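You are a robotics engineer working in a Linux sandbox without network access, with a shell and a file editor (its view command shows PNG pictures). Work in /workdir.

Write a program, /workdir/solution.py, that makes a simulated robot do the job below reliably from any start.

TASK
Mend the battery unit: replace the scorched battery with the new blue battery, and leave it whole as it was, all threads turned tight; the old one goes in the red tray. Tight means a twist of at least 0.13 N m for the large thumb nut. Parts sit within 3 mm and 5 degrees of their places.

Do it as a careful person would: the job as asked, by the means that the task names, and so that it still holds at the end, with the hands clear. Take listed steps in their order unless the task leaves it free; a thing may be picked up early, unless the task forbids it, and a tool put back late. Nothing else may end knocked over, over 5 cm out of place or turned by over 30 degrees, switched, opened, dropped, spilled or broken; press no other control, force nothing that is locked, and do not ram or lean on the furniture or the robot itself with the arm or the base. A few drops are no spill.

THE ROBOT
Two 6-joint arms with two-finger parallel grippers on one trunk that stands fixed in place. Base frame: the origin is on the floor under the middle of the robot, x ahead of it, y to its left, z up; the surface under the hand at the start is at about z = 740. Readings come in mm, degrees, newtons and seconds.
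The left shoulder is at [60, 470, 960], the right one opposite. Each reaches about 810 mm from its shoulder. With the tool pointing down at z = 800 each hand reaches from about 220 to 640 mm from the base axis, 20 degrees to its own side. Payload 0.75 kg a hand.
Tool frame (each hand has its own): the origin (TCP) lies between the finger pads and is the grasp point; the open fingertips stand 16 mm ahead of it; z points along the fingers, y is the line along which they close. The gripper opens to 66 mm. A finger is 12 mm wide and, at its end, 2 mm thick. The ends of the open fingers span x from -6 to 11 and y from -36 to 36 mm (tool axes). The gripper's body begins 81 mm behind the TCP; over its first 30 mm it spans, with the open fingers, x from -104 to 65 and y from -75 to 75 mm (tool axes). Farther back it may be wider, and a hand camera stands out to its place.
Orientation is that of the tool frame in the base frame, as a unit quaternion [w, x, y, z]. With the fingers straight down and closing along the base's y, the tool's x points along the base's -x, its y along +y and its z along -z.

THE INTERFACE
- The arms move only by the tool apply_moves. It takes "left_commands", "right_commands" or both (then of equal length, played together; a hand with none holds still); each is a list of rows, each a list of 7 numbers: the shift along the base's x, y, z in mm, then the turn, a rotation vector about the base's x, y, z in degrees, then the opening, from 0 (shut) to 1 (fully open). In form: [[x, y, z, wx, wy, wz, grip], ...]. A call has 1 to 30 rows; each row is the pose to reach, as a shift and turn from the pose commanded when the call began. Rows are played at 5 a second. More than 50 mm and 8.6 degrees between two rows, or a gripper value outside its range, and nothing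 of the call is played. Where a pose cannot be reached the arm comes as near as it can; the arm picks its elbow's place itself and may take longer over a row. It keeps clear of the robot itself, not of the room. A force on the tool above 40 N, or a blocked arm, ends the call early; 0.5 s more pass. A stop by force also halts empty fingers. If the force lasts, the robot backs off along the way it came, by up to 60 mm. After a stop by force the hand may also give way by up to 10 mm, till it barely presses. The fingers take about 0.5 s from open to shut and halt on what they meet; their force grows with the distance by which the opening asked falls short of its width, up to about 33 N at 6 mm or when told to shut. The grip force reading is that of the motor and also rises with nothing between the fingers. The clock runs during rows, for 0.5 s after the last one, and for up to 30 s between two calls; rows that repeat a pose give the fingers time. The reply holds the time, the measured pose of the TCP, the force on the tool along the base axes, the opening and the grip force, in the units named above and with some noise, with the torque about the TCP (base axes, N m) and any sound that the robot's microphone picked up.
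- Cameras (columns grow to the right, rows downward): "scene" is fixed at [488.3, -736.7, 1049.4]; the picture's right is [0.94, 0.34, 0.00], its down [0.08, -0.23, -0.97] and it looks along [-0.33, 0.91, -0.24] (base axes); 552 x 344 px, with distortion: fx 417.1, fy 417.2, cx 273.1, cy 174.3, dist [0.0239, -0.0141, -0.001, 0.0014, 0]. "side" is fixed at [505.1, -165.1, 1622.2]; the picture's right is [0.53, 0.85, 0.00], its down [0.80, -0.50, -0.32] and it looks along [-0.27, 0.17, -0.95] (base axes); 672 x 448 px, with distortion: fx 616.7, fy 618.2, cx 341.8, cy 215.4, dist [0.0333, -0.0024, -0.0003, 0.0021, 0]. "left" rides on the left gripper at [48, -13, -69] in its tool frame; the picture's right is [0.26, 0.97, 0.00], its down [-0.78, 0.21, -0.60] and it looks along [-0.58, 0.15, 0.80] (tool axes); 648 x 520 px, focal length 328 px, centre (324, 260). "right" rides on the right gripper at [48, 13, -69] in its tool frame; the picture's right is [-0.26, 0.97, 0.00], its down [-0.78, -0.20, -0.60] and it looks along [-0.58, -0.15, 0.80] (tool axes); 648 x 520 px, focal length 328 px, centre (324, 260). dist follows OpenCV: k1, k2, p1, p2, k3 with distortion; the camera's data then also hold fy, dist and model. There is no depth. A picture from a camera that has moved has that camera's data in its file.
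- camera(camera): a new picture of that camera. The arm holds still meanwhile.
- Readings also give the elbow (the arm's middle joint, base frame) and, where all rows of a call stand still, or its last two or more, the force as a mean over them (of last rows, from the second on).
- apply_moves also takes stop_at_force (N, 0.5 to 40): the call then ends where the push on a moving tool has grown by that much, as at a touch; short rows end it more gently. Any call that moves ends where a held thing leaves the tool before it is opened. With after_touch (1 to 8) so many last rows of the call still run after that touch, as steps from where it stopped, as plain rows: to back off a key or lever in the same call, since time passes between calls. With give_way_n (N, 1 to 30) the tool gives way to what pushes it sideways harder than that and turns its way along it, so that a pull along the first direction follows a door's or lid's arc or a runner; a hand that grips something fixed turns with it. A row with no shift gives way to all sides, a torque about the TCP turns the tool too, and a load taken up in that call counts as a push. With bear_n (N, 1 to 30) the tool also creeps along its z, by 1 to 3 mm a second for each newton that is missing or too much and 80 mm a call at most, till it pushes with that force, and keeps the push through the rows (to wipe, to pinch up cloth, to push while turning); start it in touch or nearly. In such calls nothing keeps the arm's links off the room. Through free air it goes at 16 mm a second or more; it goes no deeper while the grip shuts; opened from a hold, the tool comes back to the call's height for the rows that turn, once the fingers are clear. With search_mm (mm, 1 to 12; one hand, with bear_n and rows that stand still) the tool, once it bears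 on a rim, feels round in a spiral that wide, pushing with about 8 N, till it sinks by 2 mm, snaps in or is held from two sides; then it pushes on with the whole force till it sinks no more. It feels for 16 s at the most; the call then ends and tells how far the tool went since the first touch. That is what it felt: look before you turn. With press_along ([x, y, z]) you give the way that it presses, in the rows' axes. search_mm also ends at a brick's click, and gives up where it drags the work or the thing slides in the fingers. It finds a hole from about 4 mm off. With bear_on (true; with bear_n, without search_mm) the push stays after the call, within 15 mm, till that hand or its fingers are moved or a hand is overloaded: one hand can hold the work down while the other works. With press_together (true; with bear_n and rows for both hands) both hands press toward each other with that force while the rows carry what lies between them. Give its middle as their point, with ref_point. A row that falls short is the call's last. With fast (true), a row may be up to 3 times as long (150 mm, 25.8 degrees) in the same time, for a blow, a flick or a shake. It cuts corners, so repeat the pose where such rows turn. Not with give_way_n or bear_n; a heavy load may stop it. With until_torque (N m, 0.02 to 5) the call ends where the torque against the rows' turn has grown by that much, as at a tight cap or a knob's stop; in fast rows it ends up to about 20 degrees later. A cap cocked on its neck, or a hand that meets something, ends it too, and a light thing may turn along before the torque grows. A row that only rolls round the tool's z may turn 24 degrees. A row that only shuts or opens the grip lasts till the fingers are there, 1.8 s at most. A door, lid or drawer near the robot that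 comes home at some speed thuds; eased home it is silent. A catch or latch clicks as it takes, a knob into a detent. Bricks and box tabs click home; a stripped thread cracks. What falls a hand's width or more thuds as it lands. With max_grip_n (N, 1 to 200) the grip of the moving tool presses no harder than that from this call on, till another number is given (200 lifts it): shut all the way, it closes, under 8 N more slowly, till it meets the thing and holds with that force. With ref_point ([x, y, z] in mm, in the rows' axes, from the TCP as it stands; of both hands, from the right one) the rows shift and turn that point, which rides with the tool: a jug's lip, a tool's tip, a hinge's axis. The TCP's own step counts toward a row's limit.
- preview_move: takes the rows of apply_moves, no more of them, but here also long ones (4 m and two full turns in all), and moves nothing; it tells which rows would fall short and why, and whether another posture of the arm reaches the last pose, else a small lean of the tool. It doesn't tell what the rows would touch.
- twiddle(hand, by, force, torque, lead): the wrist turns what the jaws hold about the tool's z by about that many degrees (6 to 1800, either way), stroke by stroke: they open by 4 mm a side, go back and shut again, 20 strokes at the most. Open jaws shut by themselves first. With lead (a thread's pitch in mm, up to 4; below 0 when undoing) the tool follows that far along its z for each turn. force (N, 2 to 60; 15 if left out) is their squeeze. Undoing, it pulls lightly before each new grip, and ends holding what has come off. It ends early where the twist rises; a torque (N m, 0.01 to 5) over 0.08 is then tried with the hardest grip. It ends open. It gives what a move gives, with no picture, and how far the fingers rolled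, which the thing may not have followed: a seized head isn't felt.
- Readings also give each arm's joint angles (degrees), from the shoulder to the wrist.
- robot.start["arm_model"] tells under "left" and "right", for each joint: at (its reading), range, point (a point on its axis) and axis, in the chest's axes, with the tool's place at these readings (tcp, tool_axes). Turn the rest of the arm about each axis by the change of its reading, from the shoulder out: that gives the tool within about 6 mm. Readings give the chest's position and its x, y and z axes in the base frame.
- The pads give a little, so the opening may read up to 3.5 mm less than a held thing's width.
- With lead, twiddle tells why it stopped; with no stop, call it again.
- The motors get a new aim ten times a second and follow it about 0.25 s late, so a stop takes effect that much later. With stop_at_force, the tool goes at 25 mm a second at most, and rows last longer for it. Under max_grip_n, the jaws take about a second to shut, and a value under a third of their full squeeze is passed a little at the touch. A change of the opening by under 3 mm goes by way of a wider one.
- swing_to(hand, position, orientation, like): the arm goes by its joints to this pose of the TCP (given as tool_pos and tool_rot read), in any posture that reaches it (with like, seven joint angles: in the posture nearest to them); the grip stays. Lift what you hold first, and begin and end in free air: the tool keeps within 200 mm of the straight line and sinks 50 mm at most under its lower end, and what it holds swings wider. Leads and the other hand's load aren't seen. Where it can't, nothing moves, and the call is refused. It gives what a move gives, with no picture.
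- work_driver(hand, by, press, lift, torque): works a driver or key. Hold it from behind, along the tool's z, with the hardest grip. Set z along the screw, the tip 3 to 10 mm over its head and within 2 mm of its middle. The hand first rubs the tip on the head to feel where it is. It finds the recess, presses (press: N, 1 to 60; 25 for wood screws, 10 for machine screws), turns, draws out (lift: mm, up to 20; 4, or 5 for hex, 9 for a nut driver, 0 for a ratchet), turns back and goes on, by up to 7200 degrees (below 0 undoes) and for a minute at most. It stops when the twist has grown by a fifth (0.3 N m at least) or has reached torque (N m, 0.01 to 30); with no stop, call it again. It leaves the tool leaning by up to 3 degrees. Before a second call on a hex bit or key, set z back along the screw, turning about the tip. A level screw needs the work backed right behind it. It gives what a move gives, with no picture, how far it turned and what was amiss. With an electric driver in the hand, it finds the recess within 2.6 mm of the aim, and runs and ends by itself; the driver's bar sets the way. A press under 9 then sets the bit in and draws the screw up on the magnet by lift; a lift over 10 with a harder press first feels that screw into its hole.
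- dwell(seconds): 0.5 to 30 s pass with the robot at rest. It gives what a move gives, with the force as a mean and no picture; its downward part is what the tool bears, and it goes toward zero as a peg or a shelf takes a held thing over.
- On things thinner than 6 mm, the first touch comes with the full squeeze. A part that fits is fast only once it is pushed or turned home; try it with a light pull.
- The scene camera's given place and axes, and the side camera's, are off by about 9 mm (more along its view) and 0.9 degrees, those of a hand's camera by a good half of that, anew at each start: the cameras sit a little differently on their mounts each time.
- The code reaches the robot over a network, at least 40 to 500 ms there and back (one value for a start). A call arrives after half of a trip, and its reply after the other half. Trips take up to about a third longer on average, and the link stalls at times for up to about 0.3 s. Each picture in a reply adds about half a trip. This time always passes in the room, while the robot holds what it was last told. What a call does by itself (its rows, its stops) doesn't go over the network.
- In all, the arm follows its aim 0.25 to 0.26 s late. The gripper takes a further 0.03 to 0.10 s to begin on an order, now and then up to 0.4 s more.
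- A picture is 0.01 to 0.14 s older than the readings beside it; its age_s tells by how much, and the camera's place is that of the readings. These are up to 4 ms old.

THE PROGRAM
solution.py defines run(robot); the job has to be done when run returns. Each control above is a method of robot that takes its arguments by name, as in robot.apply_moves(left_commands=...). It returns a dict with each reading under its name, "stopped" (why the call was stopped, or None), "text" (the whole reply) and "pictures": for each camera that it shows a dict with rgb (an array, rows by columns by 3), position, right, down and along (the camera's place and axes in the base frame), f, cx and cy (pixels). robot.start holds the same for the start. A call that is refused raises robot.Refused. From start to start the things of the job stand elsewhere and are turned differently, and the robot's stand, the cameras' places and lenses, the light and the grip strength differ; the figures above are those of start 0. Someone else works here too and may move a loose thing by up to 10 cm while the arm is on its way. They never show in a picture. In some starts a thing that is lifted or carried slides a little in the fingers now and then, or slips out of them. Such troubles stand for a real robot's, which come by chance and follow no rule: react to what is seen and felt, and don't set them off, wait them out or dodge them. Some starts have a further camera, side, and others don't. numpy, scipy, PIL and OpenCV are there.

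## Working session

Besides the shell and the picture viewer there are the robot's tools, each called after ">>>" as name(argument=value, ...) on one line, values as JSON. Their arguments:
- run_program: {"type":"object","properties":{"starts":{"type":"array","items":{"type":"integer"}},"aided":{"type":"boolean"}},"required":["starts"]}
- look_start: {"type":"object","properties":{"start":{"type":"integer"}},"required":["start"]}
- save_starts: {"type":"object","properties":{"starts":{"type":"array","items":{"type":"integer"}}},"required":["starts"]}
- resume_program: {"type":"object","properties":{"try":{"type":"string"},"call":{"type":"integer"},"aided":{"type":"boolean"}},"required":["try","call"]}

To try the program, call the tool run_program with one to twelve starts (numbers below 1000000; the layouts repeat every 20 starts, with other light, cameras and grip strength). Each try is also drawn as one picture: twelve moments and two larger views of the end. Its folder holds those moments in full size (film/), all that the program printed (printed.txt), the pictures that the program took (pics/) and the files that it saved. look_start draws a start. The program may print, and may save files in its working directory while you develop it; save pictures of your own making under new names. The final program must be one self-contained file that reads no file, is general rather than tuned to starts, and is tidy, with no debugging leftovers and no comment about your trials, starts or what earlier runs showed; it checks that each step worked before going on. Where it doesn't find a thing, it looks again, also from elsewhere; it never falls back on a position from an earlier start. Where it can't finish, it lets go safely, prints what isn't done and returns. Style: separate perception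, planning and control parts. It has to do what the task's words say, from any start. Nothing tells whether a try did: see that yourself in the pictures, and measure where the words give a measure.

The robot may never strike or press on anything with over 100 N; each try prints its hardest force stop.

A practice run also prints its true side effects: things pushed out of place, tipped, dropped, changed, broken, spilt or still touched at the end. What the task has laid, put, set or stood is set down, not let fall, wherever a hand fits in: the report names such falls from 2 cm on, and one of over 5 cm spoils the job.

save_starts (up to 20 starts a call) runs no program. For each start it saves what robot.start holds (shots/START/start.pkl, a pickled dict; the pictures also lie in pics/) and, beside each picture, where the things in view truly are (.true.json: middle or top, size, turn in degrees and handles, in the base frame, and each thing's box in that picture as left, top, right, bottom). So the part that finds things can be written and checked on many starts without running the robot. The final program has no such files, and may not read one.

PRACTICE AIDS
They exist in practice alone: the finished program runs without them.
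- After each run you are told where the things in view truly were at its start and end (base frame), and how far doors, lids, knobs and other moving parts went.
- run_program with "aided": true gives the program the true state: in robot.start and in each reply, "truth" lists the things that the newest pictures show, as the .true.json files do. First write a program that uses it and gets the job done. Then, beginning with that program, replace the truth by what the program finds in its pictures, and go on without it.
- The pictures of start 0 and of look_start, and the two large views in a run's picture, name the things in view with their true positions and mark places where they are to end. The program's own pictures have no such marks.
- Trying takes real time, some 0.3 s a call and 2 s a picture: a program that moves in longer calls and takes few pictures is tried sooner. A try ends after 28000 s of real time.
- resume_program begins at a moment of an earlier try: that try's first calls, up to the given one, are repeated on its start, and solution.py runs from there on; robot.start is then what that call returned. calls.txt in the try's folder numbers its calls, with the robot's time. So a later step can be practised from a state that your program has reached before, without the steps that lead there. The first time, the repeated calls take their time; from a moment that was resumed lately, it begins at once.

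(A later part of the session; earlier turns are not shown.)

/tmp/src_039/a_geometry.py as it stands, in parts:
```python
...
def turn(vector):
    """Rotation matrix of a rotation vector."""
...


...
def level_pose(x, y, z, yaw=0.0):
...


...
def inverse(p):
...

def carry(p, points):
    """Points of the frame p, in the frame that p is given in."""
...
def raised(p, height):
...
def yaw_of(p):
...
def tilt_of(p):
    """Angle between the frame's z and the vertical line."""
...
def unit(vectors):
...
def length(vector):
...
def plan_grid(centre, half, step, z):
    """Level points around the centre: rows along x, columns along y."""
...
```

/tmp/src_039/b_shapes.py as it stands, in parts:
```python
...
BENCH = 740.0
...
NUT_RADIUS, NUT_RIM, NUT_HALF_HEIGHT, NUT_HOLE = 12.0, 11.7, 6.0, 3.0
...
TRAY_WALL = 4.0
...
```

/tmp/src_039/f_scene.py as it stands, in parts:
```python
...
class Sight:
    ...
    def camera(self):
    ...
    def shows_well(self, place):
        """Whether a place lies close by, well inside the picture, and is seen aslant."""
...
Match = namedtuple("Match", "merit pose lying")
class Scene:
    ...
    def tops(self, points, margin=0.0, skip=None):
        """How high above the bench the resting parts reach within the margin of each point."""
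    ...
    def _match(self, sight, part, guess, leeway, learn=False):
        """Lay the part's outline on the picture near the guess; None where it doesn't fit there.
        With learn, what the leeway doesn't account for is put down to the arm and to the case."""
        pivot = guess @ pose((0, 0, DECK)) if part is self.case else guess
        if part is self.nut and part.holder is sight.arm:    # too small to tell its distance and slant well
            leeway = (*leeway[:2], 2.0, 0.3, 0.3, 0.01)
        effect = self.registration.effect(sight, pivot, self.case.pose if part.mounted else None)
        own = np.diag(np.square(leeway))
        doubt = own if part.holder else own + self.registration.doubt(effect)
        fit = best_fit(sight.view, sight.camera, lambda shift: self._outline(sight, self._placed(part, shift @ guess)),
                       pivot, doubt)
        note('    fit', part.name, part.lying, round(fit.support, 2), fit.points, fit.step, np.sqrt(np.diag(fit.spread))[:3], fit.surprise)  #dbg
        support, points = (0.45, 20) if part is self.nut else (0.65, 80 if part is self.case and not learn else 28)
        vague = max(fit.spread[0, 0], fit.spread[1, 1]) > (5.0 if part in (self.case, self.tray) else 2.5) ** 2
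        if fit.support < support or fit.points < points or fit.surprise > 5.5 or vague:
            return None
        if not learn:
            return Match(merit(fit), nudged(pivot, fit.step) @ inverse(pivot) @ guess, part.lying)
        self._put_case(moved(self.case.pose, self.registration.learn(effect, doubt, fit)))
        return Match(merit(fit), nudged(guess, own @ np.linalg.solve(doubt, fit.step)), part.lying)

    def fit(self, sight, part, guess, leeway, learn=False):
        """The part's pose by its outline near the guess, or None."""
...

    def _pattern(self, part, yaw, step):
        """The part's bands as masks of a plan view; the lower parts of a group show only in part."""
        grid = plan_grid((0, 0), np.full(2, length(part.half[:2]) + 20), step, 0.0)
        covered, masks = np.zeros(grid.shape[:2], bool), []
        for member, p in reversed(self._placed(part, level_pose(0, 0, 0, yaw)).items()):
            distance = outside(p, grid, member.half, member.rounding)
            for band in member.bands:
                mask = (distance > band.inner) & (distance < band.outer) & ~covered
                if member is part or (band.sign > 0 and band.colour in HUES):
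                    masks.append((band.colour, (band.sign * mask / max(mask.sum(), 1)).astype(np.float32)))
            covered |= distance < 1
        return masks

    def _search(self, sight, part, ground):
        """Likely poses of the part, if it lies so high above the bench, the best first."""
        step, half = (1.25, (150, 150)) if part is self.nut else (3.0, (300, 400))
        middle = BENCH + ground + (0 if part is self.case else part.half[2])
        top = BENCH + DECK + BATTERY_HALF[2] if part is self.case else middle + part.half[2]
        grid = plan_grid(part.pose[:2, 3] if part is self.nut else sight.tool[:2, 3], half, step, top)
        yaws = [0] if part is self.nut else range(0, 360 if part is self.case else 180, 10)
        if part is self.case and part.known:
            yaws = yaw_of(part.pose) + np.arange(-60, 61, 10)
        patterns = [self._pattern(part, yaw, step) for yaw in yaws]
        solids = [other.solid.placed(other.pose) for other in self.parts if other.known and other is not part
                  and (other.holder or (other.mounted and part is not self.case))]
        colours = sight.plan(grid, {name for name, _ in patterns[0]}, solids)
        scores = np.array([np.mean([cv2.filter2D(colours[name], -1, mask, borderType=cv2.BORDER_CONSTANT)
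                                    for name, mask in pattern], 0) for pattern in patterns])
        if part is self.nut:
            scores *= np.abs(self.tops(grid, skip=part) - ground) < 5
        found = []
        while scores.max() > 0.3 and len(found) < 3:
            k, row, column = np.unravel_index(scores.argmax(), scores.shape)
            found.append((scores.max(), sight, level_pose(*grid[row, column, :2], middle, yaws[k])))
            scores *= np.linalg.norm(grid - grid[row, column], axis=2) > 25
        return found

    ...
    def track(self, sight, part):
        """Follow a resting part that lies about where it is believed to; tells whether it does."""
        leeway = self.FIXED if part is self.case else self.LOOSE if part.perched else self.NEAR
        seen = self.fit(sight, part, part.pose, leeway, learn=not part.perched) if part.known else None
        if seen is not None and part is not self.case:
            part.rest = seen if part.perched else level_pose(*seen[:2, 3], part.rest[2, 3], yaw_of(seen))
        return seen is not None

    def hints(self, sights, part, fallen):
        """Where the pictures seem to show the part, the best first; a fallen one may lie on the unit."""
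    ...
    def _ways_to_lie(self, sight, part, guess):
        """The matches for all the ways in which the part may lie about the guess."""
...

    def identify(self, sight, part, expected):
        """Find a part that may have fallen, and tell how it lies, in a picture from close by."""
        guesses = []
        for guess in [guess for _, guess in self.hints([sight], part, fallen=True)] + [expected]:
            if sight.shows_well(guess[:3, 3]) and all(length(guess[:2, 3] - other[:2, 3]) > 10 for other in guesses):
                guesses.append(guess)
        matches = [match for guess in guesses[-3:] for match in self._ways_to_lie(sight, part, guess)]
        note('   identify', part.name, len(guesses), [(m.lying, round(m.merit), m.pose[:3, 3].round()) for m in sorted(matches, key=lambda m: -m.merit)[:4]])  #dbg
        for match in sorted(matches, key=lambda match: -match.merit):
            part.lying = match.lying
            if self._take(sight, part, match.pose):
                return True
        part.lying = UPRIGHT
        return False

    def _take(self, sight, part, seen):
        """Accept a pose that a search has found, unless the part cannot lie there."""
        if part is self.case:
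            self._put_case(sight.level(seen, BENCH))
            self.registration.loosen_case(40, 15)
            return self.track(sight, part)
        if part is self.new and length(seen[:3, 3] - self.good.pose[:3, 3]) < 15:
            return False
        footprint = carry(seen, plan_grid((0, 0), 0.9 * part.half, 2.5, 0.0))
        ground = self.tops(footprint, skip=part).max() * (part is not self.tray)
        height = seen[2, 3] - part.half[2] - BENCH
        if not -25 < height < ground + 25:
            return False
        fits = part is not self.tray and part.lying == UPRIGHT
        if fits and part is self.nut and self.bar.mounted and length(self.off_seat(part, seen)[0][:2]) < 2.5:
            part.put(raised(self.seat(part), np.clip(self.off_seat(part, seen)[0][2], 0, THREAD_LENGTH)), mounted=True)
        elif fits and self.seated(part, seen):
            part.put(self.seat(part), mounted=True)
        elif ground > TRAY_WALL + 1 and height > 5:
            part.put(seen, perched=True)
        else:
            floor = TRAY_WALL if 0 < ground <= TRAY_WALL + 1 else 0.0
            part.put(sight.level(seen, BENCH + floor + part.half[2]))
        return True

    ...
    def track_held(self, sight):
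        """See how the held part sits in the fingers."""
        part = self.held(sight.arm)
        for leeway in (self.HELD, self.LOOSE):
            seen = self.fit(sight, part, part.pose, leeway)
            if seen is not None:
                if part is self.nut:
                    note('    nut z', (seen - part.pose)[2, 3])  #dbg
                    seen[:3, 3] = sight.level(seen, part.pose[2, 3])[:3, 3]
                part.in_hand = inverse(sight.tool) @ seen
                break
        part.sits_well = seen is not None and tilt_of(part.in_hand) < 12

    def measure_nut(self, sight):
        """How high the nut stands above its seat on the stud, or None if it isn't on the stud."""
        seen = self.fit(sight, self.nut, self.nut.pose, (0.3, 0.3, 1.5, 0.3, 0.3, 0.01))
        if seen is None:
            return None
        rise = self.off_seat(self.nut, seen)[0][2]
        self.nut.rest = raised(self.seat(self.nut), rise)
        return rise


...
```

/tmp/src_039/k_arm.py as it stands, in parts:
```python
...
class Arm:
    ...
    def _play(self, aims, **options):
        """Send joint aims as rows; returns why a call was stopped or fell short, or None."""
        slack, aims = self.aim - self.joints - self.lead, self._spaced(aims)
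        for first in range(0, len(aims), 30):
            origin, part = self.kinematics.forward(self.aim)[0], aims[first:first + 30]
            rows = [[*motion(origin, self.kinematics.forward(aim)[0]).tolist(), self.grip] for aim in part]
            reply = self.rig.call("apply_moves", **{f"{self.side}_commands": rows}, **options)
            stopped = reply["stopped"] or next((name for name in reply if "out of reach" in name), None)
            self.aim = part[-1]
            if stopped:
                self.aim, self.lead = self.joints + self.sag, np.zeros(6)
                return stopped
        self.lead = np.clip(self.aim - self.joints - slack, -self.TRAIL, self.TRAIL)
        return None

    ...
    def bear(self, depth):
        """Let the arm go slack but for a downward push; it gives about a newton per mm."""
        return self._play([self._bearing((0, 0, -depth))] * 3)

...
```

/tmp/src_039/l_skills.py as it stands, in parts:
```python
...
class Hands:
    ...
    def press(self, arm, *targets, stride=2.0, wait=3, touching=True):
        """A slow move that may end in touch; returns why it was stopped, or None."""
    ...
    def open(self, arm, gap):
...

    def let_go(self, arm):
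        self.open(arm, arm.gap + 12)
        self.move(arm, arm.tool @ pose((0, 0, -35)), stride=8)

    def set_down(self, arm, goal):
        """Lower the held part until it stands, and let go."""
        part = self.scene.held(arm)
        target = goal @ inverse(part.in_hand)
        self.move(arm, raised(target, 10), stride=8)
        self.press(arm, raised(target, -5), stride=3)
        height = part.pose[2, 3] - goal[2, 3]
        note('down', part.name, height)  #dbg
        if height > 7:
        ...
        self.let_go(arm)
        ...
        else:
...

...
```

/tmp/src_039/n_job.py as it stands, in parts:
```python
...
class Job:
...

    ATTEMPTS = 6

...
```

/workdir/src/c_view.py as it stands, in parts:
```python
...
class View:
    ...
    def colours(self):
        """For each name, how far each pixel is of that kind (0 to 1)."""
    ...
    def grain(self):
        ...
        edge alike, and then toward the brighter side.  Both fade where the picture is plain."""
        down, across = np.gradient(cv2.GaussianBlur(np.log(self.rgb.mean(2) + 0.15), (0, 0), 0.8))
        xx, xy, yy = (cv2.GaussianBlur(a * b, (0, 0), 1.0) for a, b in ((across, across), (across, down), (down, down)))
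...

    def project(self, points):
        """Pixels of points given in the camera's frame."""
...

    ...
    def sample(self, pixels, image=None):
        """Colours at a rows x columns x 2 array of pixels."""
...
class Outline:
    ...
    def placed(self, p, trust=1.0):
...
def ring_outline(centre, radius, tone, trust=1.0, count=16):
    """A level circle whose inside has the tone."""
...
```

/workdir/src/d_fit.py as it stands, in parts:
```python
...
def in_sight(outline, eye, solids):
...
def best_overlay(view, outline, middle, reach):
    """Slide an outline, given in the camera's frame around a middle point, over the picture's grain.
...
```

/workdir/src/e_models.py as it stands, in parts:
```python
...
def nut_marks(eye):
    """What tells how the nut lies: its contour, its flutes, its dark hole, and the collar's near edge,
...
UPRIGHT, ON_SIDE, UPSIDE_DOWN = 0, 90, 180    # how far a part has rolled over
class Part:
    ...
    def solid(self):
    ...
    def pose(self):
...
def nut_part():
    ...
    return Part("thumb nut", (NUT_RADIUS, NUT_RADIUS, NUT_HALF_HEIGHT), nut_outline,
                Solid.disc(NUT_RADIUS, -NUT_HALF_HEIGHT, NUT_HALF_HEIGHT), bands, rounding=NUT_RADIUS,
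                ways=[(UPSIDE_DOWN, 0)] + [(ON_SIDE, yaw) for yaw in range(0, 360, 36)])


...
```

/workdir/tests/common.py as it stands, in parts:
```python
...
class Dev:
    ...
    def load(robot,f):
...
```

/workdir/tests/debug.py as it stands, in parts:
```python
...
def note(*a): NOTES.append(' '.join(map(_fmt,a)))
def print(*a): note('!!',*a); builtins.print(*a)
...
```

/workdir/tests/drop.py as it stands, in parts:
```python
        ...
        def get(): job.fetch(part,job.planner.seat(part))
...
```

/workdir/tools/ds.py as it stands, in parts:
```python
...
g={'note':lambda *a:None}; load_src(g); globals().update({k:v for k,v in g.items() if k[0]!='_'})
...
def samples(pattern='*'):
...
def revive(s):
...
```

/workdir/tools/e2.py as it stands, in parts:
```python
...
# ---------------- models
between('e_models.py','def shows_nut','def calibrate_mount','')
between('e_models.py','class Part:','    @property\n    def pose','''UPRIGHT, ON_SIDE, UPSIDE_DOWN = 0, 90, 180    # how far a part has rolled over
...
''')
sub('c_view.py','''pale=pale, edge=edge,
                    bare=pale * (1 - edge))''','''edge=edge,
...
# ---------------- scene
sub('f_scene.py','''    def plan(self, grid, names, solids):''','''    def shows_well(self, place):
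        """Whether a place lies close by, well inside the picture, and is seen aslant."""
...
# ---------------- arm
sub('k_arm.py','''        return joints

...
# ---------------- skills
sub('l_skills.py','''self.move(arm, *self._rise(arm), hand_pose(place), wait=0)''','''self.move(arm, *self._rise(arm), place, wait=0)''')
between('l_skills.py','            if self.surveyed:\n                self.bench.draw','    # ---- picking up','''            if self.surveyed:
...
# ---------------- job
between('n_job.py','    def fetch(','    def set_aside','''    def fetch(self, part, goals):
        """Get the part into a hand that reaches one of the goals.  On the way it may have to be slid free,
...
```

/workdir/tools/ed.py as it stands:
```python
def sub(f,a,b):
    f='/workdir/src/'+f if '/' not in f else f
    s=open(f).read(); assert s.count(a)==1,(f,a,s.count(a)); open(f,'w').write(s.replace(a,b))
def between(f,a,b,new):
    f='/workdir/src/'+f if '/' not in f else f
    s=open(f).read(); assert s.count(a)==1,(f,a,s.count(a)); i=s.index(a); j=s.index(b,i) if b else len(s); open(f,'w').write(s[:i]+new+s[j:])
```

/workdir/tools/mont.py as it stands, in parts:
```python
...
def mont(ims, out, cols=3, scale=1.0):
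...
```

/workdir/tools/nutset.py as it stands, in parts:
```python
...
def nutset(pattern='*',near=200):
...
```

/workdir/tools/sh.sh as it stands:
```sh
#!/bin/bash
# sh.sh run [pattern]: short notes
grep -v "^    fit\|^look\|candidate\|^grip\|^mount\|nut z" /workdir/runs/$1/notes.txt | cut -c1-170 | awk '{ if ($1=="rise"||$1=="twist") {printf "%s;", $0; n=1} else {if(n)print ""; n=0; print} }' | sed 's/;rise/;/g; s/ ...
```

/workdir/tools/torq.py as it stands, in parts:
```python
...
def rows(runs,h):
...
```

```bash
cd /workdir/tools; python3 - <<'E'
from ed import *
between('c_view.py','        down, across = np.gradient(cv2.GaussianBlur(np.log(self.rgb.mean(2)','    def project(self','''        def blur(image, width):
            return cv2.GaussianBlur(image, (0, 0), width)

        level = np.log(self.rgb.mean(2) + 0.15)
        down, across = np.gradient(blur(level, 0.8) - blur(level, 4.0))
        xx, xy, yy = blur(across * across, 1.0), blur(across * down, 1.0), blur(down * down, 1.0)
        energy = 0.4 * (xx + yy) + 0.6 * blur(xx + yy, 3.0) + max(2 * np.median(xx + yy), 1e-5)
        return np.dstack([(xx - yy) / energy, 2 * xy / energy, across / energy ** 0.5, down / energy ** 0.5])

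''')
sub('e_models.py''''''',''', bands, rounding=NUT_RADIUS,
                ways=[(UPSIDE_DOWN, 0)] + [(ON_SIDE, yaw) for yaw in range(0, 360, 36)])''',''', bands, rounding=NUT_RADIUS)''')
sub('f_scene.py','''        if part is self.nut and part.holder is sight.arm:    # too small to tell its distance and slant well
            leeway = (*leeway[:2], 2.0, 0.3, 0.3, 0.01)
''','''        if part is self.nut:    # round, and too small to tell its distance and slant well
            leeway = (*leeway[:2], min(leeway[2], 2.0 if part.holder is sight.arm else 10.0), 0.3, 0.3, 0.01)
''')
sub('f_scene.py',"(0.3, 0.3, 1.5, 0.3, 0.3, 0.01))","(0.3, 0.3, 1.5))")
sub('f_scene.py','''    def _pattern(self, part, yaw, step):''','''    def _overlay_nut(self, sight, place, ground, roll, yaw, reach):
        """Match the nut's marks near the line of sight to a place, for one way to lie on a ground so high.
        Marks are found by chance more readily where the collar or the flutes show, and on the unit."""
        lying, eye, to_camera = 90 * round(roll / 90), sight.camera[:3, 3], inverse(sight.camera)
        rotation = turn((0, 0, yaw)) @ turn(roll * self.nut.hinge)
        z = BENCH + ground + np.abs(rotation[2]) @ (NUT_RIM, NUT_RIM, NUT_HALF_HEIGHT) / max(np.abs(rotation[2, :2]).sum() / max(length(rotation[2, :2]), 1e-9), 1)
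        body = pose(sight.level(pose(place), z)[:3, 3], rotation)
        marks = in_sight(nut_marks(carry(inverse(body), eye)).placed(body), eye, sight.fingers)
        score, way = best_overlay(sight.view, marks.placed(to_camera), carry(to_camera, body[:3, 3]), reach)
        score -= 0.18 * (lying != UPRIGHT) + 0.2 * (ground > TRAY_WALL) + 0.05 * (roll != lying)
        seen = pose(sight.level(pose(carry(sight.camera, way)), z)[:3, 3], rotation @ turn(-lying * self.nut.hinge))
        return Match(score, seen, lying)

    def _spot_nut(self, sight, guess):
        """The matches for the nut about the guess: the best of all the ways to lie there, if it is good enough."""
        place = guess[:3, 3]
        grounds = np.unique(self.tops(plan_grid(place, (16, 16), 4.0, 0.0), skip=self.nut).round())
        rolls = (25, 50, ON_SIDE, 130, 155) if len(grounds) > 1 else (ON_SIDE,)
        ways = [(UPRIGHT, yaw_of(guess)), (UPSIDE_DOWN, yaw_of(guess))]
        ways += [(roll, yaw) for roll in rolls for yaw in range(0, 360, 20 if roll == ON_SIDE else 45)]
        tried = [(self._overlay_nut(sight, place, ground, roll, yaw, 13.0), ground, roll, yaw)
                 for ground in grounds for roll, yaw in ways]
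        best = max((self._overlay_nut(sight, match.pose[:3, 3], ground, roll, yaw + twist, 2.0)
                    for match, ground, roll, yaw in sorted(tried, key=lambda trial: -trial[0].merit)[:4]
                    for twist in ((-10, -5, 0, 5, 10) if roll % 180 else (0,))), key=lambda match: match.merit)
        note('    nut', best.lying, best.merit, best.pose[:3, 3], tilt_of(best.pose), grounds)  #dbg
        return [best] if best.merit > 0.45 else []

    def _pattern(self, part, yaw, step):''')
sub('f_scene.py','''np.abs(rotation[2]) @ (NUT_RIM, NUT_RIM, NUT_HALF_HEIGHT) / max(np.abs(rotation[2, :2]).sum() / max(length(rotation[2, :2]), 1e-9), 1)''','''np.abs(rotation[2]) @ (NUT_RIM, 0, NUT_HALF_HEIGHT)''')
sub('f_scene.py','''        leeway = self.FIXED if part is self.case else''','''        if part is self.nut:
            return part.known and self._take_best(sight, part, self._spot_nut(sight, part.pose))
        leeway = self.FIXED if part is self.case else''')
between('f_scene.py','    def identify(self','    def _take(self','''    def identify(self, sight, part, expected):
        """Find a part that may have fallen, and tell how it lies, in a picture from close by."""
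        guesses = []
        for guess in [expected] + [guess for _, guess in self.hints([sight], part, fallen=True)]:
            if sight.shows_well(guess[:3, 3]) and all(length(guess[:2, 3] - other[:2, 3]) > 10 for other in guesses):
                guesses.append(guess)
        return self._take_best(sight, part, [match for guess in guesses[:4] for match in (
            self._spot_nut(sight, guess) if part is self.nut else self._ways_to_lie(sight, part, guess))])

    def _take_best(self, sight, part, matches):
        note('   identify', part.name, [(m.lying, round(m.merit, 2), m.pose[:3, 3].round().tolist()) for m in sorted(matches, key=lambda m: -m.merit)[:4]])  #dbg
        for match in sorted(matches, key=lambda match: -match.merit):
            part.lying = match.lying
            if self._take(sight, part, match.pose):
                return True
        return False

''')
sub('f_scene.py','elif ground > TRAY_WALL + 1 and height > 5:','elif ground > TRAY_WALL + 1 and (height > 5 or tilt_of(seen) > 15):')
sub('f_scene.py','''        for leeway in (self.HELD, self.LOOSE):
            seen = self.fit(sight, part, part.pose, leeway)''','''        if part is self.nut and part.lying != UPRIGHT:
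            return
        for leeway in (self.HELD, self.LOOSE):
            seen = self.fit(sight, part, part.pose, leeway)''')
E
cat > ne.py <<'E'
from nutset import *
import time,collections,ds
N=[]; ds.g['note']=lambda *a:N.append(a)
C=collections.Counter(); rng=np.random.default_rng(0); rows=[]; neg=[]; t0=time.time(); half=int(sys.argv[1]); n=0
for s,t,c,u,d in nutset(sys.argv[2] if sys.argv[2:] else '*',near=185):
    if any(x['held'] for x in s['truth'].values()) or length(s['tool'][:2,3]-c[:2])>40: continue
    C[s['run'],t['tilt']]+=1
    if C[s['run'],t['tilt']]>(4 if t['tilt']==0 and s['run'][:3]<'038' else 30): continue
    n+=1
    if n%2!=half: continue
    job,sight=revive(s); sc=job.scene; nut=sc.nut; e=pose(c+np.r_[rng.normal(size=2)*4,0]); nut.rest=e; N.clear()
    ok=sc.identify(sight,nut,e); M=[a[2] for a in N if a[0]=='    nut']; tl=90*round(t['tilt']/90)
    miss=nut.pose[:3,3]-c; rows.append((tl,ok,nut.lying==tl,max(M or [0]),length(miss[:2]),abs(miss[2]),c[2]>755))
    if not ok or nut.lying!=tl or length(miss)>3.5 or max(M)<0.55 or abs(tilt_of(nut.pose)-abs(t['tilt']-tl))>12: print(s['run'],s['call'],t['tilt'],c.round(),ok,nut.lying,np.array(M),miss.round(1),round(tilt_of(nut.pose)),flush=True)
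    neg+=[(a[2],s['run'],s['call'],a[1],a[3].round()) for a in N if a[0]=='    nut' and length(a[3][:2]-c[:2])>18]
r=np.array(rows,float); print(len(r),time.time()-t0,'s')
for k in sorted({(a[0],a[6]) for a in r}):
    q=r[(r[:,0]==k[0])&(r[:,6]==k[1])]; print(np.array(k),len(q),'ok',q[:,1:3].mean(0),'score',np.percentile(q[:,3],(0,50)),'miss',q[:,4:6].max(0))
print(len(neg),[(round(float(a[0]),2),*a[1:4],a[4].tolist()) for a in sorted(neg,key=lambda a:-a[0])[:4]])
E
(python3 ne.py 0 > /tmp/a.txt 2>&1 & python3 ne.py 1 > /tmp/b.txt 2>&1; wait); cat /tmp/a.txt /tmp/b.txt
```

```text
038_start9 27 180 [511. -31. 770.] True 0 [1.11 0.34 0.2  0.24] [ -5.5  12.4 -24. ] 0
038_start9 33 180 [511. -31. 770.] True 0 [1.01 0.46 1.01 0.36] [ 12.4   9.2 -24. ] 0
038_start9 37 180 [511. -31. 770.] True 90 [0.68 0.68 0.3  0.29] [ 34.2  -6.1 -18. ] 0
038_start9 104 0 [426. -44. 770.] True 0 [0.88 0.87 0.29] [-11.3   6.8 -19.6] 25
038_start9 110 0 [426. -44. 770.] True 0 [1.03 0.23 0.25 0.38] [-4.4 -2.6  9. ] 0
038_start9 155 0 [435.  -4. 779.] True 0 [1.14 0.35 0.2  0.58] [ 5.1  2.7 -4.6] 25
038_start9 287 0 [464. -87. 789.] True 0 [0.71 0.15] [ 4.2 -1.6 -5.6] 25
039_start11 32 0 [438. -37. 770.] True 0 [1.   0.81 0.11 0.6 ] [-5.5  1.7  9. ] 0
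61 203.56027722358704 s
[0. 0.] 29 ok [1. 1.] score [0.6  1.05] miss [2.19 0.  ]
[0. 1.] 11 ok [1. 1.] score [0.71 1.  ] miss [13.19 19.62]
[90.  0.] 7 ok [1. 1.] score [0.74 0.79] miss [2.97 1.  ]
[180.   0.] 11 ok [1. 1.] score [1.08 1.18] miss [1.81 0.  ]
[180.   1.] 3 ok [1. 0.] score [0.68 1.01] miss [34.71 24.  ]
103 [(0.74, '034_start10', 73, 0, [455.0, 81.0, 750.0]), (0.72, '034_start10', 56, 0, [454.0, 81.0, 750.0]), (0.71, '038_start9', 210, 0, [462.0, -76.0, 750.0]), (0.68, '038_start9', 37, 90, [546.0, -38.0, 752.0])]
038_start9 30 180 [511. -31. 770.] True 0 [0.76 0.46 0.28 0.39] [  6.5  -6.7 -24. ] 0
038_start9 35 180 [511. -31. 770.] True 0 [0.92] [ 19.7  -2.9 -24. ] 0
038_start9 157 0 [435.  -4. 779.] True 0 [1.04 0.07] [-4.1 -1.4 10. ] 0
038_start9 272 0 [464. -87. 789.] False 0 [] [-2.9  2.5  0. ] 0
038_start9 285 0 [464. -87. 789.] True 0 [0.96 0.26 0.22] [0.6 0.9 4.4] 25
039_start11 24 0 [438. -37. 770.] True 0 [1.12 0.5  1.06] [ 4.3 -2.   9. ] 0
039_start11 30 0 [438. -37. 770.] True 0 [1.11 0.36 0.22 0.22] [-5.2 -2.6  9. ] 0
61 185.91436886787415 s
[0. 0.] 30 ok [1. 1.] score [0.73 0.97] miss [2.38 0.  ]
[0. 1.] 10 ok [0.9 1. ] score [0.   1.05] miss [ 5.77 10.  ]
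[90.  0.] 7 ok [1. 1.] score [0.67 0.76] miss [2.18 1.  ]
[180.   0.] 12 ok [1. 1.] score [0.97 1.23] miss [2.13 0.  ]
[180.   1.] 2 ok [1. 0.] score [0.76 0.84] miss [19.91 24.  ]
96 [(0.92, '038_start9', 35, 0, [531.0, -34.0, 746.0]), (0.72, '039_start11', 52, 0, [461.0, -63.0, 750.0]), (0.7, '034_start10', 75, 0, [414.0, 52.0, 750.0]), (0.67, '028_start8', 222, 180, [393.0, -92.0, 750.0])]
```

```bash
cd /workdir/tools; python3 - <<'E'
from ed import *
between('f_scene.py','    def _overlay_nut(self','    def _spot_nut(self','''    def _overlay_nut(self, sight, place, ground, roll, yaw, reach):
        """Match the nut's marks near the line of sight to a place, for one way to lie on a ground so high."""
        lying, eye, to_camera = 90 * round(roll / 90), sight.camera[:3, 3], inverse(sight.camera)
        rotation = turn((0, 0, yaw)) @ turn(roll * self.nut.hinge)
        z = BENCH + ground + np.abs(turn(roll * self.nut.hinge)[2]) @ (NUT_RIM, 0, NUT_HALF_HEIGHT)
        body = pose(sight.level(pose(place), z)[:3, 3], rotation)
        marks = in_sight(nut_marks(carry(inverse(body), eye)).placed(body), eye, sight.fingers)
        score, way = best_overlay(sight.view, marks.placed(to_camera), carry(to_camera, body[:3, 3]), reach)
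        place = sight.level(pose(carry(sight.camera, way)), z)[:3, 3]
        disc = np.array([ring_outline(place, radius, "metal").points for radius in (5.0, 8.5)])
        coloured = sight.view.sample(sight.view.project(carry(to_camera, disc)), sight.view.colours["vivid"]).mean()
        under, beside = self.tops(disc, skip=self.nut), self.tops(place, 15.0, skip=self.nut)
        rests = abs(under.max() - ground) < 2 if roll == lying else under.min() - 2 < ground < beside - 2
        # Marks are found by chance more readily where the collar or the flutes show, and among other parts.
        score -= 0.18 * (lying != UPRIGHT) + 0.06 * (roll != lying) + 0.15 * (beside > TRAY_WALL + 1)
        return Match(score - 0.5 * coloured - 0.4 * (not rests), pose(place, rotation @ turn(-lying * self.nut.hinge)), lying)

''')
E
(python3 ne.py 0 '03[89]*' > /tmp/a.txt 2>&1 & python3 ne.py 1 '03[89]*' > /tmp/b.txt 2>&1; wait); cat /tmp/a.txt /tmp/b.txt
```

```text
038_start9 272 0 [464. -87. 789.] False 0 [] [-4.  -0.8  0. ] 0
039_start11 24 0 [438. -37. 770.] True 0 [1.14 0.28] [-0.6 -1.2  4.4] 25
23 98.62059903144836 s
[0. 0.] 10 ok [1. 1.] score [0.74 0.97] miss [2.38 0.  ]
[0. 1.] 10 ok [0.9 1. ] score [0.   1.06] miss [4.12 4.38]
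[180.   0.] 1 ok [1. 1.] score [0.97 0.97] miss [2.13 0.  ]
[180.   1.] 2 ok [1. 1.] score [0.77 0.78] miss [1.12 0.  ]
41 [(0.39, '038_start9', 73, 0, [492.0, -20.0, 783.0]), (0.38, '038_start9', 280, 0, [497.0, -110.0, 750.0]), (0.36, '038_start9', 73, 0, [512.0, -20.0, 774.0]), (0.35, '038_start9', 30, 0, [492.0, -101.0, 770.0])]
038_start9 277 0 [464. -86. 789.] True 0 [ 0.9  -0.14 -0.1   0.01] [-5.2  2.2 -5.6] 25
039_start11 32 0 [438. -37. 770.] True 0 [ 0.92  0.85  0.27 -0.08] [-0.1  0.9  4.4] 25
24 119.20902132987976 s
[0. 0.] 9 ok [1. 1.] score [0.57 0.99] miss [2.19 0.  ]
[0. 1.] 11 ok [1. 1.] score [0.64 1.02] miss [5.61 5.62]
[180.   0.] 1 ok [1. 1.] score [1.19 1.19] miss [1.81 0.  ]
[180.   1.] 3 ok [1. 1.] score [0.69 0.87] miss [0.87 0.  ]
46 [(0.68, '038_start9', 37, 90, [546.0, -38.0, 752.0]), (0.66, '038_start9', 37, 90, [546.0, -38.0, 752.0]), (0.49, '038_start9', 77, 0, [280.0, -25.0, 746.0]), (0.33, '039_start11', 27, 0, [405.0, -121.0, 746.0])]
```

```bash
cd /workdir/tools; cat > nv.py <<'E'
from nutset import *
ims=[]
for a in sys.argv[1:]:
    run,call,p=a.split(':'); p=np.array(eval(p),float)
    for s in samples(run):
        if s['call']==int(call):
            q=carry(inverse(s['camera']),p); u=(q[:2]/q[2]*s['pic']['f']+(324,260)).astype(int); im=cv2.imread(s['pic']['file']); cv2.circle(im,tuple(map(int,u)),int(328*14/q[2]),(0,255,0),1); ims.append(im)
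mont(ims,'../view/a.jpg',3,0.8)
E
python3 nv.py 038_start9:37:546,-38,752 038_start9:77:280,-25,746 038_start9:272:464,-87,789
```

```text
(no output)
```

View /workdir/view/a.jpg

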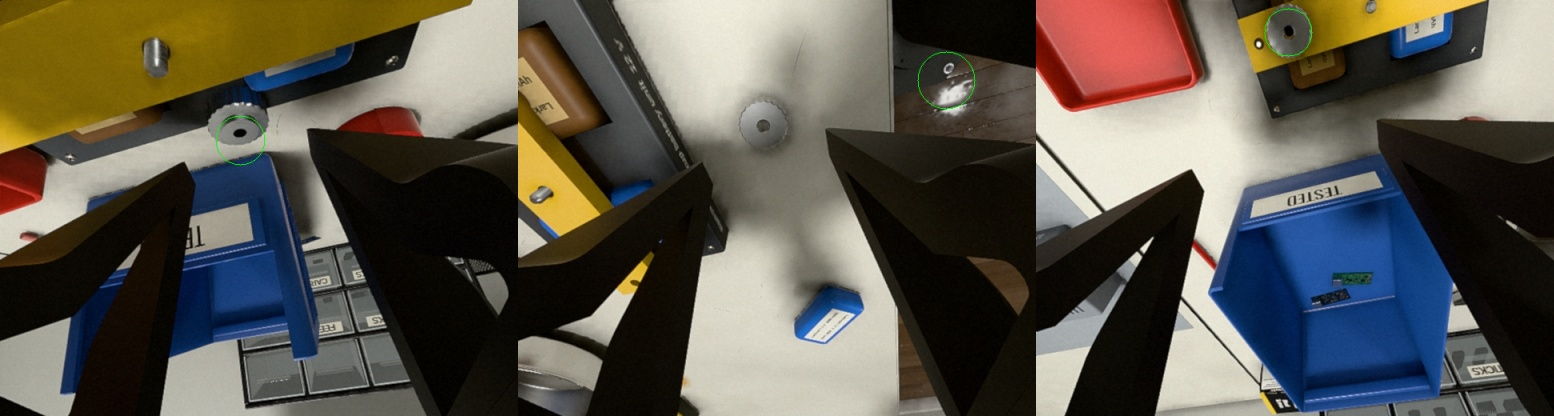

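```bash
cd /workdir/tools; python3 - <<'E'
from ed import *
sub('f_scene.py','''        marks = in_sight(nut_marks(carry(inverse(body), eye)).placed(body), eye, sight.fingers)
''','''        solids = [part.solid.placed(part.pose) for part in self.parts if part.known and part is not self.nut]
        marks = in_sight(nut_marks(carry(inverse(body), eye)).placed(body), eye, sight.fingers + solids)
''')
sub('f_scene.py','0.06 * (roll != lying)','0.12 * (roll != lying)')
sub('f_scene.py','best.merit > 0.45','best.merit > 0.5')
E
cat > nh.py <<'E'
from ds import *
import re
for run in sys.argv[1:]:
    calls=[int(l.split()[-1]) for l in open('../runs/%s/notes.txt'%run) if l.startswith('lookout') and 'nut' in l]; S={s['call']:s for s in samples(run)}
    for k in range(0,len(calls)-2,3):
        G=[S[c] for c in calls[k:k+3]]; T=[s['truth']['nut'] for s in G if 'nut' in s['truth']]
        if not T or T[-1]['centre'][2]<700: continue
        R=[revive(s) for s in G]; sc=R[-1][0].scene; c=T[-1]['place'][:3,3]; sc.nut.rest=pose(G[0]['tool'][:3,3]+(25,0,0))
        H=sc.hints([r[1] for r in R],sc.nut,True)
        print(run,calls[k],T[-1]['centre'],T[-1]['tilt'],[round(length(h[1][:2,3]-c[:2])) for h in H])
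E
python3 nh.py 038_start9 039_start11 033_start10 034_start10 031_start10
```

```text
038_start9 20 [508.0, -33.0, 770.0] 180 [76, 5, 23, 19, 115, 79, 49]
038_start9 97 [424.0, -45.0, 770.0] 0 [61, 50, 1, 17, 68, 140, 18]
038_start9 142 [434.0, -5.0, 779.0] 0 [2, 57, 2, 78, 70, 51, 36]
038_start9 195 [358.0, -67.0, 746.0] 180 [2, 1, 121, 109, 138, 82, 77]
038_start9 270 [462.0, -88.0, 789.0] 0 [138, 139, 121, 1, 1, 142, 42]
038_start9 315 [415.0, -49.0, 770.0] 0 [2, 126, 10, 68, 80, 57, 1]
039_start11 17 [436.0, -36.0, 770.0] 0 [143, 148, 56, 47, 55, 46, 19]
033_start10 18 [488.0, 113.0, 746.0] 0 [1, 1, 1, 85, 124, 110, 109]
033_start10 46 [480.0, 150.0, 751.0] 90 [2, 6, 111, 81, 6, 99, 76]
033_start10 88 [470.0, 119.0, 746.0] 180 [3, 2, 93, 1, 74, 96, 109]
034_start10 48 [311.0, 63.0, 746.0] 180 [181, 2, 180, 123, 112, 113, 99]
034_start10 65 [311.0, 63.0, 746.0] 180 [2, 1, 122, 147, 112, 137, 82]
031_start10 18 [395.0, 231.0, 751.0] 90 [4, 1, 61, 6, 64, 57, 63]
```

```bash
cd /workdir/tools; python3 - <<'E'
from ed import *
sub('f_scene.py','''        while scores.max() > 0.3 and len(found) < 3:
            k, row, column = np.unravel_index(scores.argmax(), scores.shape)
            found.append((scores.max(), sight, level_pose(*grid[row, column, :2], middle, yaws[k])))
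''','''        while scores.max() > 0.3 and len(found) < (5 if part is self.nut else 3):
            k, row, column = np.unravel_index(scores.argmax(), scores.shape)
            guess = level_pose(*grid[row, column, :2], middle, yaws[k])
            if part is self.nut:    # a ring of edges is a weak sign, so its marks are checked as well
                ways = [(UPRIGHT, 0)] + [(ON_SIDE, yaw) for yaw in range(0, 180, 30) if ground == 0]
                worth = max(self._overlay_nut(sight, guess[:3, 3], ground, *way, 6.0).merit for way in ways)
            found.append((worth if part is self.nut else scores.max(), sight, guess))
''')
E
time python3 nh.py 038_start9 039_start11 033_start10 034_start10 031_start10
```

```text
038_start9 20 [508.0, -33.0, 770.0] 180 [2, 122, 150, 115, 1, 136, 19]
038_start9 97 [424.0, -45.0, 770.0] 0 [1, 15, 14, 49, 140, 145, 170]
038_start9 142 [434.0, -5.0, 779.0] 0 [2, 2, 144, 76, 85, 176, 141]
038_start9 195 [358.0, -67.0, 746.0] 180 [1, 2, 82, 95, 74, 79, 108]
038_start9 270 [462.0, -88.0, 789.0] 0 [1, 1, 1, 146, 139, 138, 143]
038_start9 315 [415.0, -49.0, 770.0] 0 [2, 1, 1, 126, 49, 23, 43]
039_start11 17 [436.0, -36.0, 770.0] 0 [1, 1, 146, 148, 143, 54, 165]
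033_start10 18 [488.0, 113.0, 746.0] 0 [1, 1, 1, 85, 125, 134, 104]
033_start10 46 [480.0, 150.0, 751.0] 90 [6, 2, 96, 6, 111, 128, 104]
033_start10 88 [470.0, 119.0, 746.0] 180 [1, 3, 2, 93, 133, 43, 60]
034_start10 48 [311.0, 63.0, 746.0] 180 [0, 2, 77, 10, 86, 77, 78]
034_start10 65 [311.0, 63.0, 746.0] 180 [2, 1, 211, 219, 98, 224, 78]
031_start10 18 [395.0, 231.0, 751.0] 90 [1, 6, 4, 149, 168, 57, 143]
real	0m26.210s
user	0m44.629s
sys	0m0.694s
```

```bash
cd /workdir/tools; python3 - <<'E'
from ed import *
sub('f_scene.py','''        if part is self.nut:    # round, and too small to tell its distance and slant well
            leeway = (*leeway[:2], min(leeway[2], 2.0 if part.holder is sight.arm else 10.0), 0.3, 0.3, 0.01)
''','''        if part is self.nut and part.holder is sight.arm:    # too small to tell its distance and slant well
            leeway = (*leeway[:2], 2.0, 0.3, 0.3, 0.01)
''')
sub('f_scene.py',"(0.3, 0.3, 1.5))","(0.3, 0.3, 1.5, 0.3, 0.3, 0.01))")
sub('n_job.py','ATTEMPTS = 6','ATTEMPTS = 9')
E
cd ..; python3 tools/build.py
```

```text
(no output)
```

>>> run_program(starts=[14,15], aided=true)

```text
start 14: the program ran to its end; ended at 645 s after 338 calls; force stops 2, the hardest at 62 N; side effects: none; picture: runs/040_start14/film.png
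truly, at the start (base frame, mm): blue battery middle [365.0, -56.0, 763.0], turned -90.0 degrees; blue battery middle [336.0, 43.0, 749.0], turned 6.0 degrees; yellow clamp bar middle [365.0, -90.0, 778.0], turned -90.0 degrees; large thumb nut middle [365.0, -90.0, 789.0], turned -90.0 degrees; scorched battery middle [365.0, -124.0, 763.0], turned -90.0 degrees; red tray top [393.0, -262.0, 744.0], turned -92.0 degrees; battery unit case middle [365.0, -90.0, 765.0], turned -90.0 degrees; insulating tape middle [495.0, -10.0, 749.0], turned -90.0 degrees; small screw middle [549.0, 79.0, 756.0], turned 70.0 degrees; red tray middle [393.0, -262.0, 753.0], turned -92.0 degrees; small screw middle [561.0, 121.0, 756.0], turned -24.0 degrees; steel parts dish middle [570.0, 100.0, 761.0], turned -90.0 degrees; small screw middle [581.0, 90.0, 756.0], turned 23.0 degrees; tester's TEST key middle [525.0, 257.0, 764.0], slid to -0.0 (shut 0.0, open 2.0); parts bin middle [590.0, -150.0, 802.0], turned -90.0 degrees; cell tester's contact clip middle [515.0, 283.0, 770.0], turned to -0.0 degrees (shut 0.0, open 100.0)
truly, at the end (base frame, mm): blue battery middle [364.0, -57.0, 763.0], turned -90.0 degrees; blue battery middle [365.0, -124.0, 763.0], turned -90.0 degrees; yellow clamp bar middle [365.0, -90.0, 778.0], turned -90.0 degrees; large thumb nut middle [364.0, -90.0, 789.0], turned 51.0 degrees; scorched battery middle [393.0, -264.0, 753.0], turned -107.0 degrees; red tray top [394.0, -262.0, 744.0], turned -92.0 degrees; red tray middle [394.0, -262.0, 753.0], turned -92.0 degrees; red plug middle [401.0, -460.0, 746.0], turned -90.0 degrees; red lead middle [315.0, -510.0, 743.0]; cell tester's contact clip middle [515.0, 283.0, 770.0], turned to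 -0.0 degrees (shut 0.0, open 100.0); tester's TEST key middle [525.0, 257.0, 764.0], slid to -0.0 (shut 0.0, open 2.0); small circuit board middle [500.0, 420.0, 744.0], turned -83.0 degrees; battery unit case middle [364.0, -90.0, 765.0], turned -90.0 degrees; cell tester middle [545.0, 280.0, 754.0], turned -96.0 degrees; rechargeable cell middle [538.0, 375.0, 742.0], turned -66.0 degrees; red plug middle [401.0, -560.0, 746.0], turned -90.0 degrees
truly, parts that move: tester's TEST key slides from 0 (shut) to 2 (open) mm: -0 at the start, -0 to -0 on the way, -0 at the end; cell tester's contact clip turns from 0 (shut) to 100 (open) degrees: -0 at the start, -0 to -0 on the way, -0 at the end
Trying to put in the new battery: the new battery isn't where it was.
The thumb nut is tight at about 0.34 N m.
The battery unit is mended.

start 15: the program ran to its end; ended at 605 s after 335 calls; force stops 0; side effects: none; picture: runs/040_start15/film.png
truly, at the start (base frame, mm): blue battery middle [315.0, 44.0, 763.0], turned -90.0 degrees; blue battery middle [344.0, 179.0, 749.0], turned -68.0 degrees; yellow clamp bar middle [315.0, 10.0, 778.0], turned -90.0 degrees; large thumb nut middle [315.0, 10.0, 789.0], turned -90.0 degrees; scorched battery middle [315.0, -24.0, 763.0], turned -90.0 degrees; red tray top [303.0, -174.0, 744.0], turned -97.0 degrees; red tray middle [303.0, -174.0, 753.0], turned -97.0 degrees; battery unit case middle [315.0, 10.0, 765.0], turned -90.0 degrees; insulating tape middle [445.0, 90.0, 749.0], turned -90.0 degrees; parts bin middle [540.0, -50.0, 802.0], turned -90.0 degrees; small screw middle [499.0, 179.0, 756.0], turned 70.0 degrees; small screw middle [511.0, 221.0, 756.0], turned -24.0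 degrees; steel parts dish middle [520.0, 200.0, 761.0], turned -90.0 degrees; small screw middle [531.0, 190.0, 756.0], turned 23.0 degrees; pencil middle [535.0, -195.0, 744.0], turned 8.0 degrees; tester's TEST key middle [475.0, 357.0, 764.0], slid to -0.0 (shut 0.0, open 2.0)
truly, at the end (base frame, mm): blue battery middle [315.0, 45.0, 763.0], turned -90.0 degrees; blue battery middle [315.0, -23.0, 763.0], turned -90.0 degrees; yellow clamp bar middle [315.0, 10.0, 778.0], turned -91.0 degrees; large thumb nut middle [315.0, 11.0, 789.0], turned -62.0 degrees; scorched battery middle [305.0, -172.0, 753.0], turned -98.0 degrees; red tray top [303.0, -174.0, 744.0], turned -97.0 degrees; red plug middle [351.0, -360.0, 746.0], turned -90.0 degrees; red lead middle [265.0, -410.0, 743.0]; cell tester's contact clip middle [465.0, 383.0, 770.0], turned to -0.0 degrees (shut 0.0, open 100.0); red plug middle [351.0, -460.0, 746.0], turned -90.0 degrees; tester's TEST key middle [475.0, 357.0, 764.0], slid to -0.0 (shut 0.0, open 2.0); red tray middle [303.0, -174.0, 753.0], turned -97.0 degrees; white plug middle [350.0, -512.0, 746.0], turned -90.0 degrees; cell tester middle [495.0, 380.0, 754.0], turned -96.0 degrees; rechargeable cell middle [488.0, 475.0, 742.0], turned -66.0 degrees; yellow plug middle [352.0, -564.0, 746.0], turned -90.0 degrees
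truly, parts that move: tester's TEST key slides from 0 (shut) to 2 (open) mm: -0 at the start, -0 to -0 on the way, -0 at the end; cell tester's contact clip turns from 0 (shut) to 100 (open) degrees: -0 at the start, -0 to -0 on the way, -0 at the end
The thumb nut is tight at about 0.25 N m.
The battery unit is mended.
```

```bash
cd /workdir/tools; ./sh.sh 040_start14 | grep -v "   identify\|^    nut\|^at \|^in hand" | cut -c1-200 | head -70; python3 slips.py 040_start14 | cut -c1-200 | grep "##"
```

```text
== look over the bench 0 call 0 t 0.00
== take off the thumb nut 0 call 17 t 24.50
rise 0.36; 1.07; 1.63; 2.27; 3.03; 3.90; 4.73;
pull 1.41
rise 4.82;
pull 7.60
pull seen 7.45
park thumb nut [ -80. -120.    6.] -89.85 98.90
down thumb nut -0.87
== take off the clamp bar 0 call 100 t 186.80
park clamp bar [-100. -160.    5.] 30.56 142.97
down clamp bar -0.08
== lay the scorched battery in the tray 0 call 118 t 225.50
fetch scorched battery 0 right False 17 roll 130.00 tilt 0.00
down scorched battery -0.25
== put in the new battery 0 call 140 t 270.90
fetch new battery 0 right False 75 roll -144.00 tilt 0.00
!! Trying to put in the new battery: the new battery isn't where it was.
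== put in the new battery 1 call 143 t 284.20
inspect left new battery [407.45  90.86 749.5 ] call 153
fetch new battery 0 left True 87 roll 141.00 tilt 0.00
park new battery [-100.   100.     9.5] 65.34 78.06
down new battery -0.08
fetch new battery 0 right False 23 roll -1.00 tilt 0.00
line up [-0.19 -0.08 -1.51  0.55  0.03  0.37]
pass 9.60 (0 0 0) ([ 0.74 -0.01  6.05] 0.17 -0.22)
home 4.49 ([ 0.82 -0.03  6.06] 0.24 -0.22)
seated ([-0.02  0.13  1.04] 0.24 -0.45)
== put on the clamp bar 0 call 192 t 406.90
fetch clamp bar 0 right False 21 roll -106.00 tilt 0.00
line up [ 0.32 -0.26  0.62  0.28  0.16  0.17]
pass 17.00 (0 0 0) ([-0.66 -1.24  9.41] 0.51 -0.09)
pass 8.00 (0 0 0) ([-0.21 -0.97  0.49] 0.65 -0.04)
home 0.00 ([ 0.79  0.1  -0.23] 0.32 0.10)
seated ([0.33 0.24 0.34] 0.74 -0.08)
== put on the thumb nut 0 call 218 t 453.80
fetch thumb nut 0 right False 0 roll -4.00 tilt 0.00
line up [-0.82  0.72  1.02  0.34  0.34  0.08]
on stud [1.12 0.54 4.44]
pull -0.01
== turn the thumb nut tight 0 call 243 t 508.40
rise 5.22; 4.85; 4.32; 3.58; 2.93; 60 0.07 0.10 22.70; 53 -0.03 0.02 22.70; 24 0.09 0.09 22.70; 18 0.06 0.06 22.70; 1.93; 45 0.07 0.07 21.30; 30 0.02 0.05 21.20; -45 0.07 0.10 21.20; -60 0.02 0.02 21.
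!! The thumb nut is tight at about 0.34 N m.
!! The battery unit is mended.
## 040_start14 116 stopped in row 1 (right hand): the force on the tool passed its limit  | gripped at call 108 t 206.3 pos [365.2, -98.1, 787.2] | stop t 222.9 pos [262.1, -260.1, 756.0]
## 040_start14 190 stopped in row 1 (right hand): the force on the tool passed its limit  | gripped at call 179 t 381.0 pos [276.0, 22.7, 758.0] | stop t 404.2 pos [386.7, -130.5, 778.9]
```

```bash
cd /workdir/tools; python3 - <<'E'
from dev import *
for run,calls,side in (('040_start14',range(113,119),'right'),('040_start14',range(186,193),'right'),('028_start12',range(104,110),'left'),('040_start15',range(112,120),'left')):
    L=pickle.load(open('../runs/%s/log.pkl'%run,'rb')); print(run)
    for i in calls:
        n,k,r=L[i]
        if n=='camera': continue
        rows=k.get(side+'_commands')
        if rows: print(i,len(rows),np.array(rows[-1])[[0,1,2,6]],r[side+'_tool_pos'],r[side+'_wrist_force'],r[side+'_finger_gap'],r[side+'_gripper_force'],(r['stopped'] or '')[30:200])
E
```

```text
040_start14
114 9 [ -4.92  -3.7  -35.25   0.  ] [264.6, -258.4, 764.5] [-2.0, -0.8, 3.6] 27.3 30.4 
115 10 [  2.07   3.46 -13.54   0.  ] [264.6, -259.2, 755.6] [-8.9, -9.7, 35.7] 27.2 31.0 
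116 1 [0.   0.   0.   0.59] [262.1, -260.1, 756.0] [-1.2, -0.2, -2.0] 31.4 1.4  the force on the tool passed its limit at 62 N (the readings are from after the stop); the commanded pose is now the measured one
117 10 [ 3.38  2.62 40.18  0.59] [260.7, -261.3, 790.7] [-1.0, -1.2, -7.2] 39.2 0.0 
040_start14
187 5 [0.81 0.75 2.48 0.  ] [385.5, -128.1, 788.4] [-3.0, -2.5, 0.5] 36.2 30.4 
188 12 [ -1.    -1.76 -15.13   0.  ] [386.1, -128.0, 778.6] [2.4, 3.6, 11.3] 36.2 30.7 
189 7 [ 0.28  1.   -2.75  0.  ] [386.2, -128.0, 778.6] [-1.3, -2.0, 13.3] 36.2 31.1 
190 1 [0.   0.   0.   0.73] [386.7, -130.5, 778.9] [-4.4, -6.2, 1.3] 43.1 0.0  the force on the tool passed its limit at 40 N (the readings are from after the stop); the commanded pose is now the measured one
191 10 [ 1.63  1.17 43.29  0.73] [384.9, -130.7, 810.4] [0.3, -0.5, -6.5] 48.1 0.0 
028_start12
105 9 [ -2.72   4.52 -35.46   0.  ] [264.3, 188.2, 768.9] [0.4, -2.0, 4.7] 27.4 28.4 
106 10 [  2.06  -2.61 -13.68   0.  ] [265.7, 187.2, 757.9] [-4.8, 6.8, 18.7] 27.4 28.0 
107 1 [0.  0.  0.  0.6] [264.3, 186.9, 757.3] [-2.2, 2.7, -0.4] 32.5 0.0 the force on the tool passed its limit at 40 N (the readings are from after the stop); the commanded pose is now the measured one
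108 10 [ 1.57 -2.78 40.98  0.6 ] [263.7, 186.8, 791.3] [-0.6, 0.2, -6.8] 39.5 0.1 
040_start15
```

```bash
cd /workdir/tools; python3 - <<'E'
from dev import *
F=[]
for f in sorted(glob.glob('../runs/02[78]*/log.pkl')+glob.glob('../runs/040*/log.pkl')):
    L=pickle.load(open(f,'rb'))
    for i,(n,k,r) in enumerate(L):
        for s in ('left','right'):
            if n=='apply_moves' and s+'_commands' in k and np.linalg.norm(r[s+'_wrist_force'])>24: F.append((round(np.linalg.norm(r[s+'_wrist_force'])),f[8:19],i,r[s+'_wrist_force'],r[s+'_tool_pos'][2],round(r[s+'_finger_gap'])))
for x in sorted(F)[::-1][:14]: print(*x)
from ed import *
sub('l_skills.py','''    def let_go(self, arm):
''','''    def let_go(self, arm):
        arm.bear(-0.5)
''')
sub('l_skills.py','self.press(arm, raised(target, -5), stride=3)','self.press(arm, raised(target, -4), stride=3)')
sub('k_arm.py','''"""Let the arm go slack but for a downward push; it gives about a newton per mm."""''','''"""Let the arm go slack but for a downward push, as if it were to sink so deep."""''')
E
cd ..; python3 tools/build.py
```

```text
38 040_start14 115 [-8.9, -9.7, 35.7] 755.6 27
28 028_start11 233 [18.8, 20.1, -2.6] 816.8 44
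28 028_start11 79 [18.3, 20.3, -3.5] 828.6 21
28 027_start6/ 144 [-7.9, -7.0, 25.6] 769.6 36
27 028_start9/ 322 [18.4, 19.6, -3.1] 814.1 44
27 028_start9/ 274 [-19.0, -18.6, 0.0] 802.2 21
27 028_start9/ 260 [18.1, 19.1, -3.9] 802.3 44
27 028_start9/ 212 [18.0, 19.9, -3.7] 810.8 21
27 028_start9/ 26 [18.4, 19.2, -0.7] 800.8 22
27 028_start11 222 [18.4, 20.0, -2.9] 818.1 44
27 028_start11 70 [18.6, 19.2, -2.8] 818.0 44
27 028_start11 61 [18.3, 20.0, -3.5] 816.7 44
27 027_start3/ 149 [12.4, -23.2, -6.2] 788.3 36
26 028_start9/ 224 [18.1, 18.7, -4.7] 813.7 44
```

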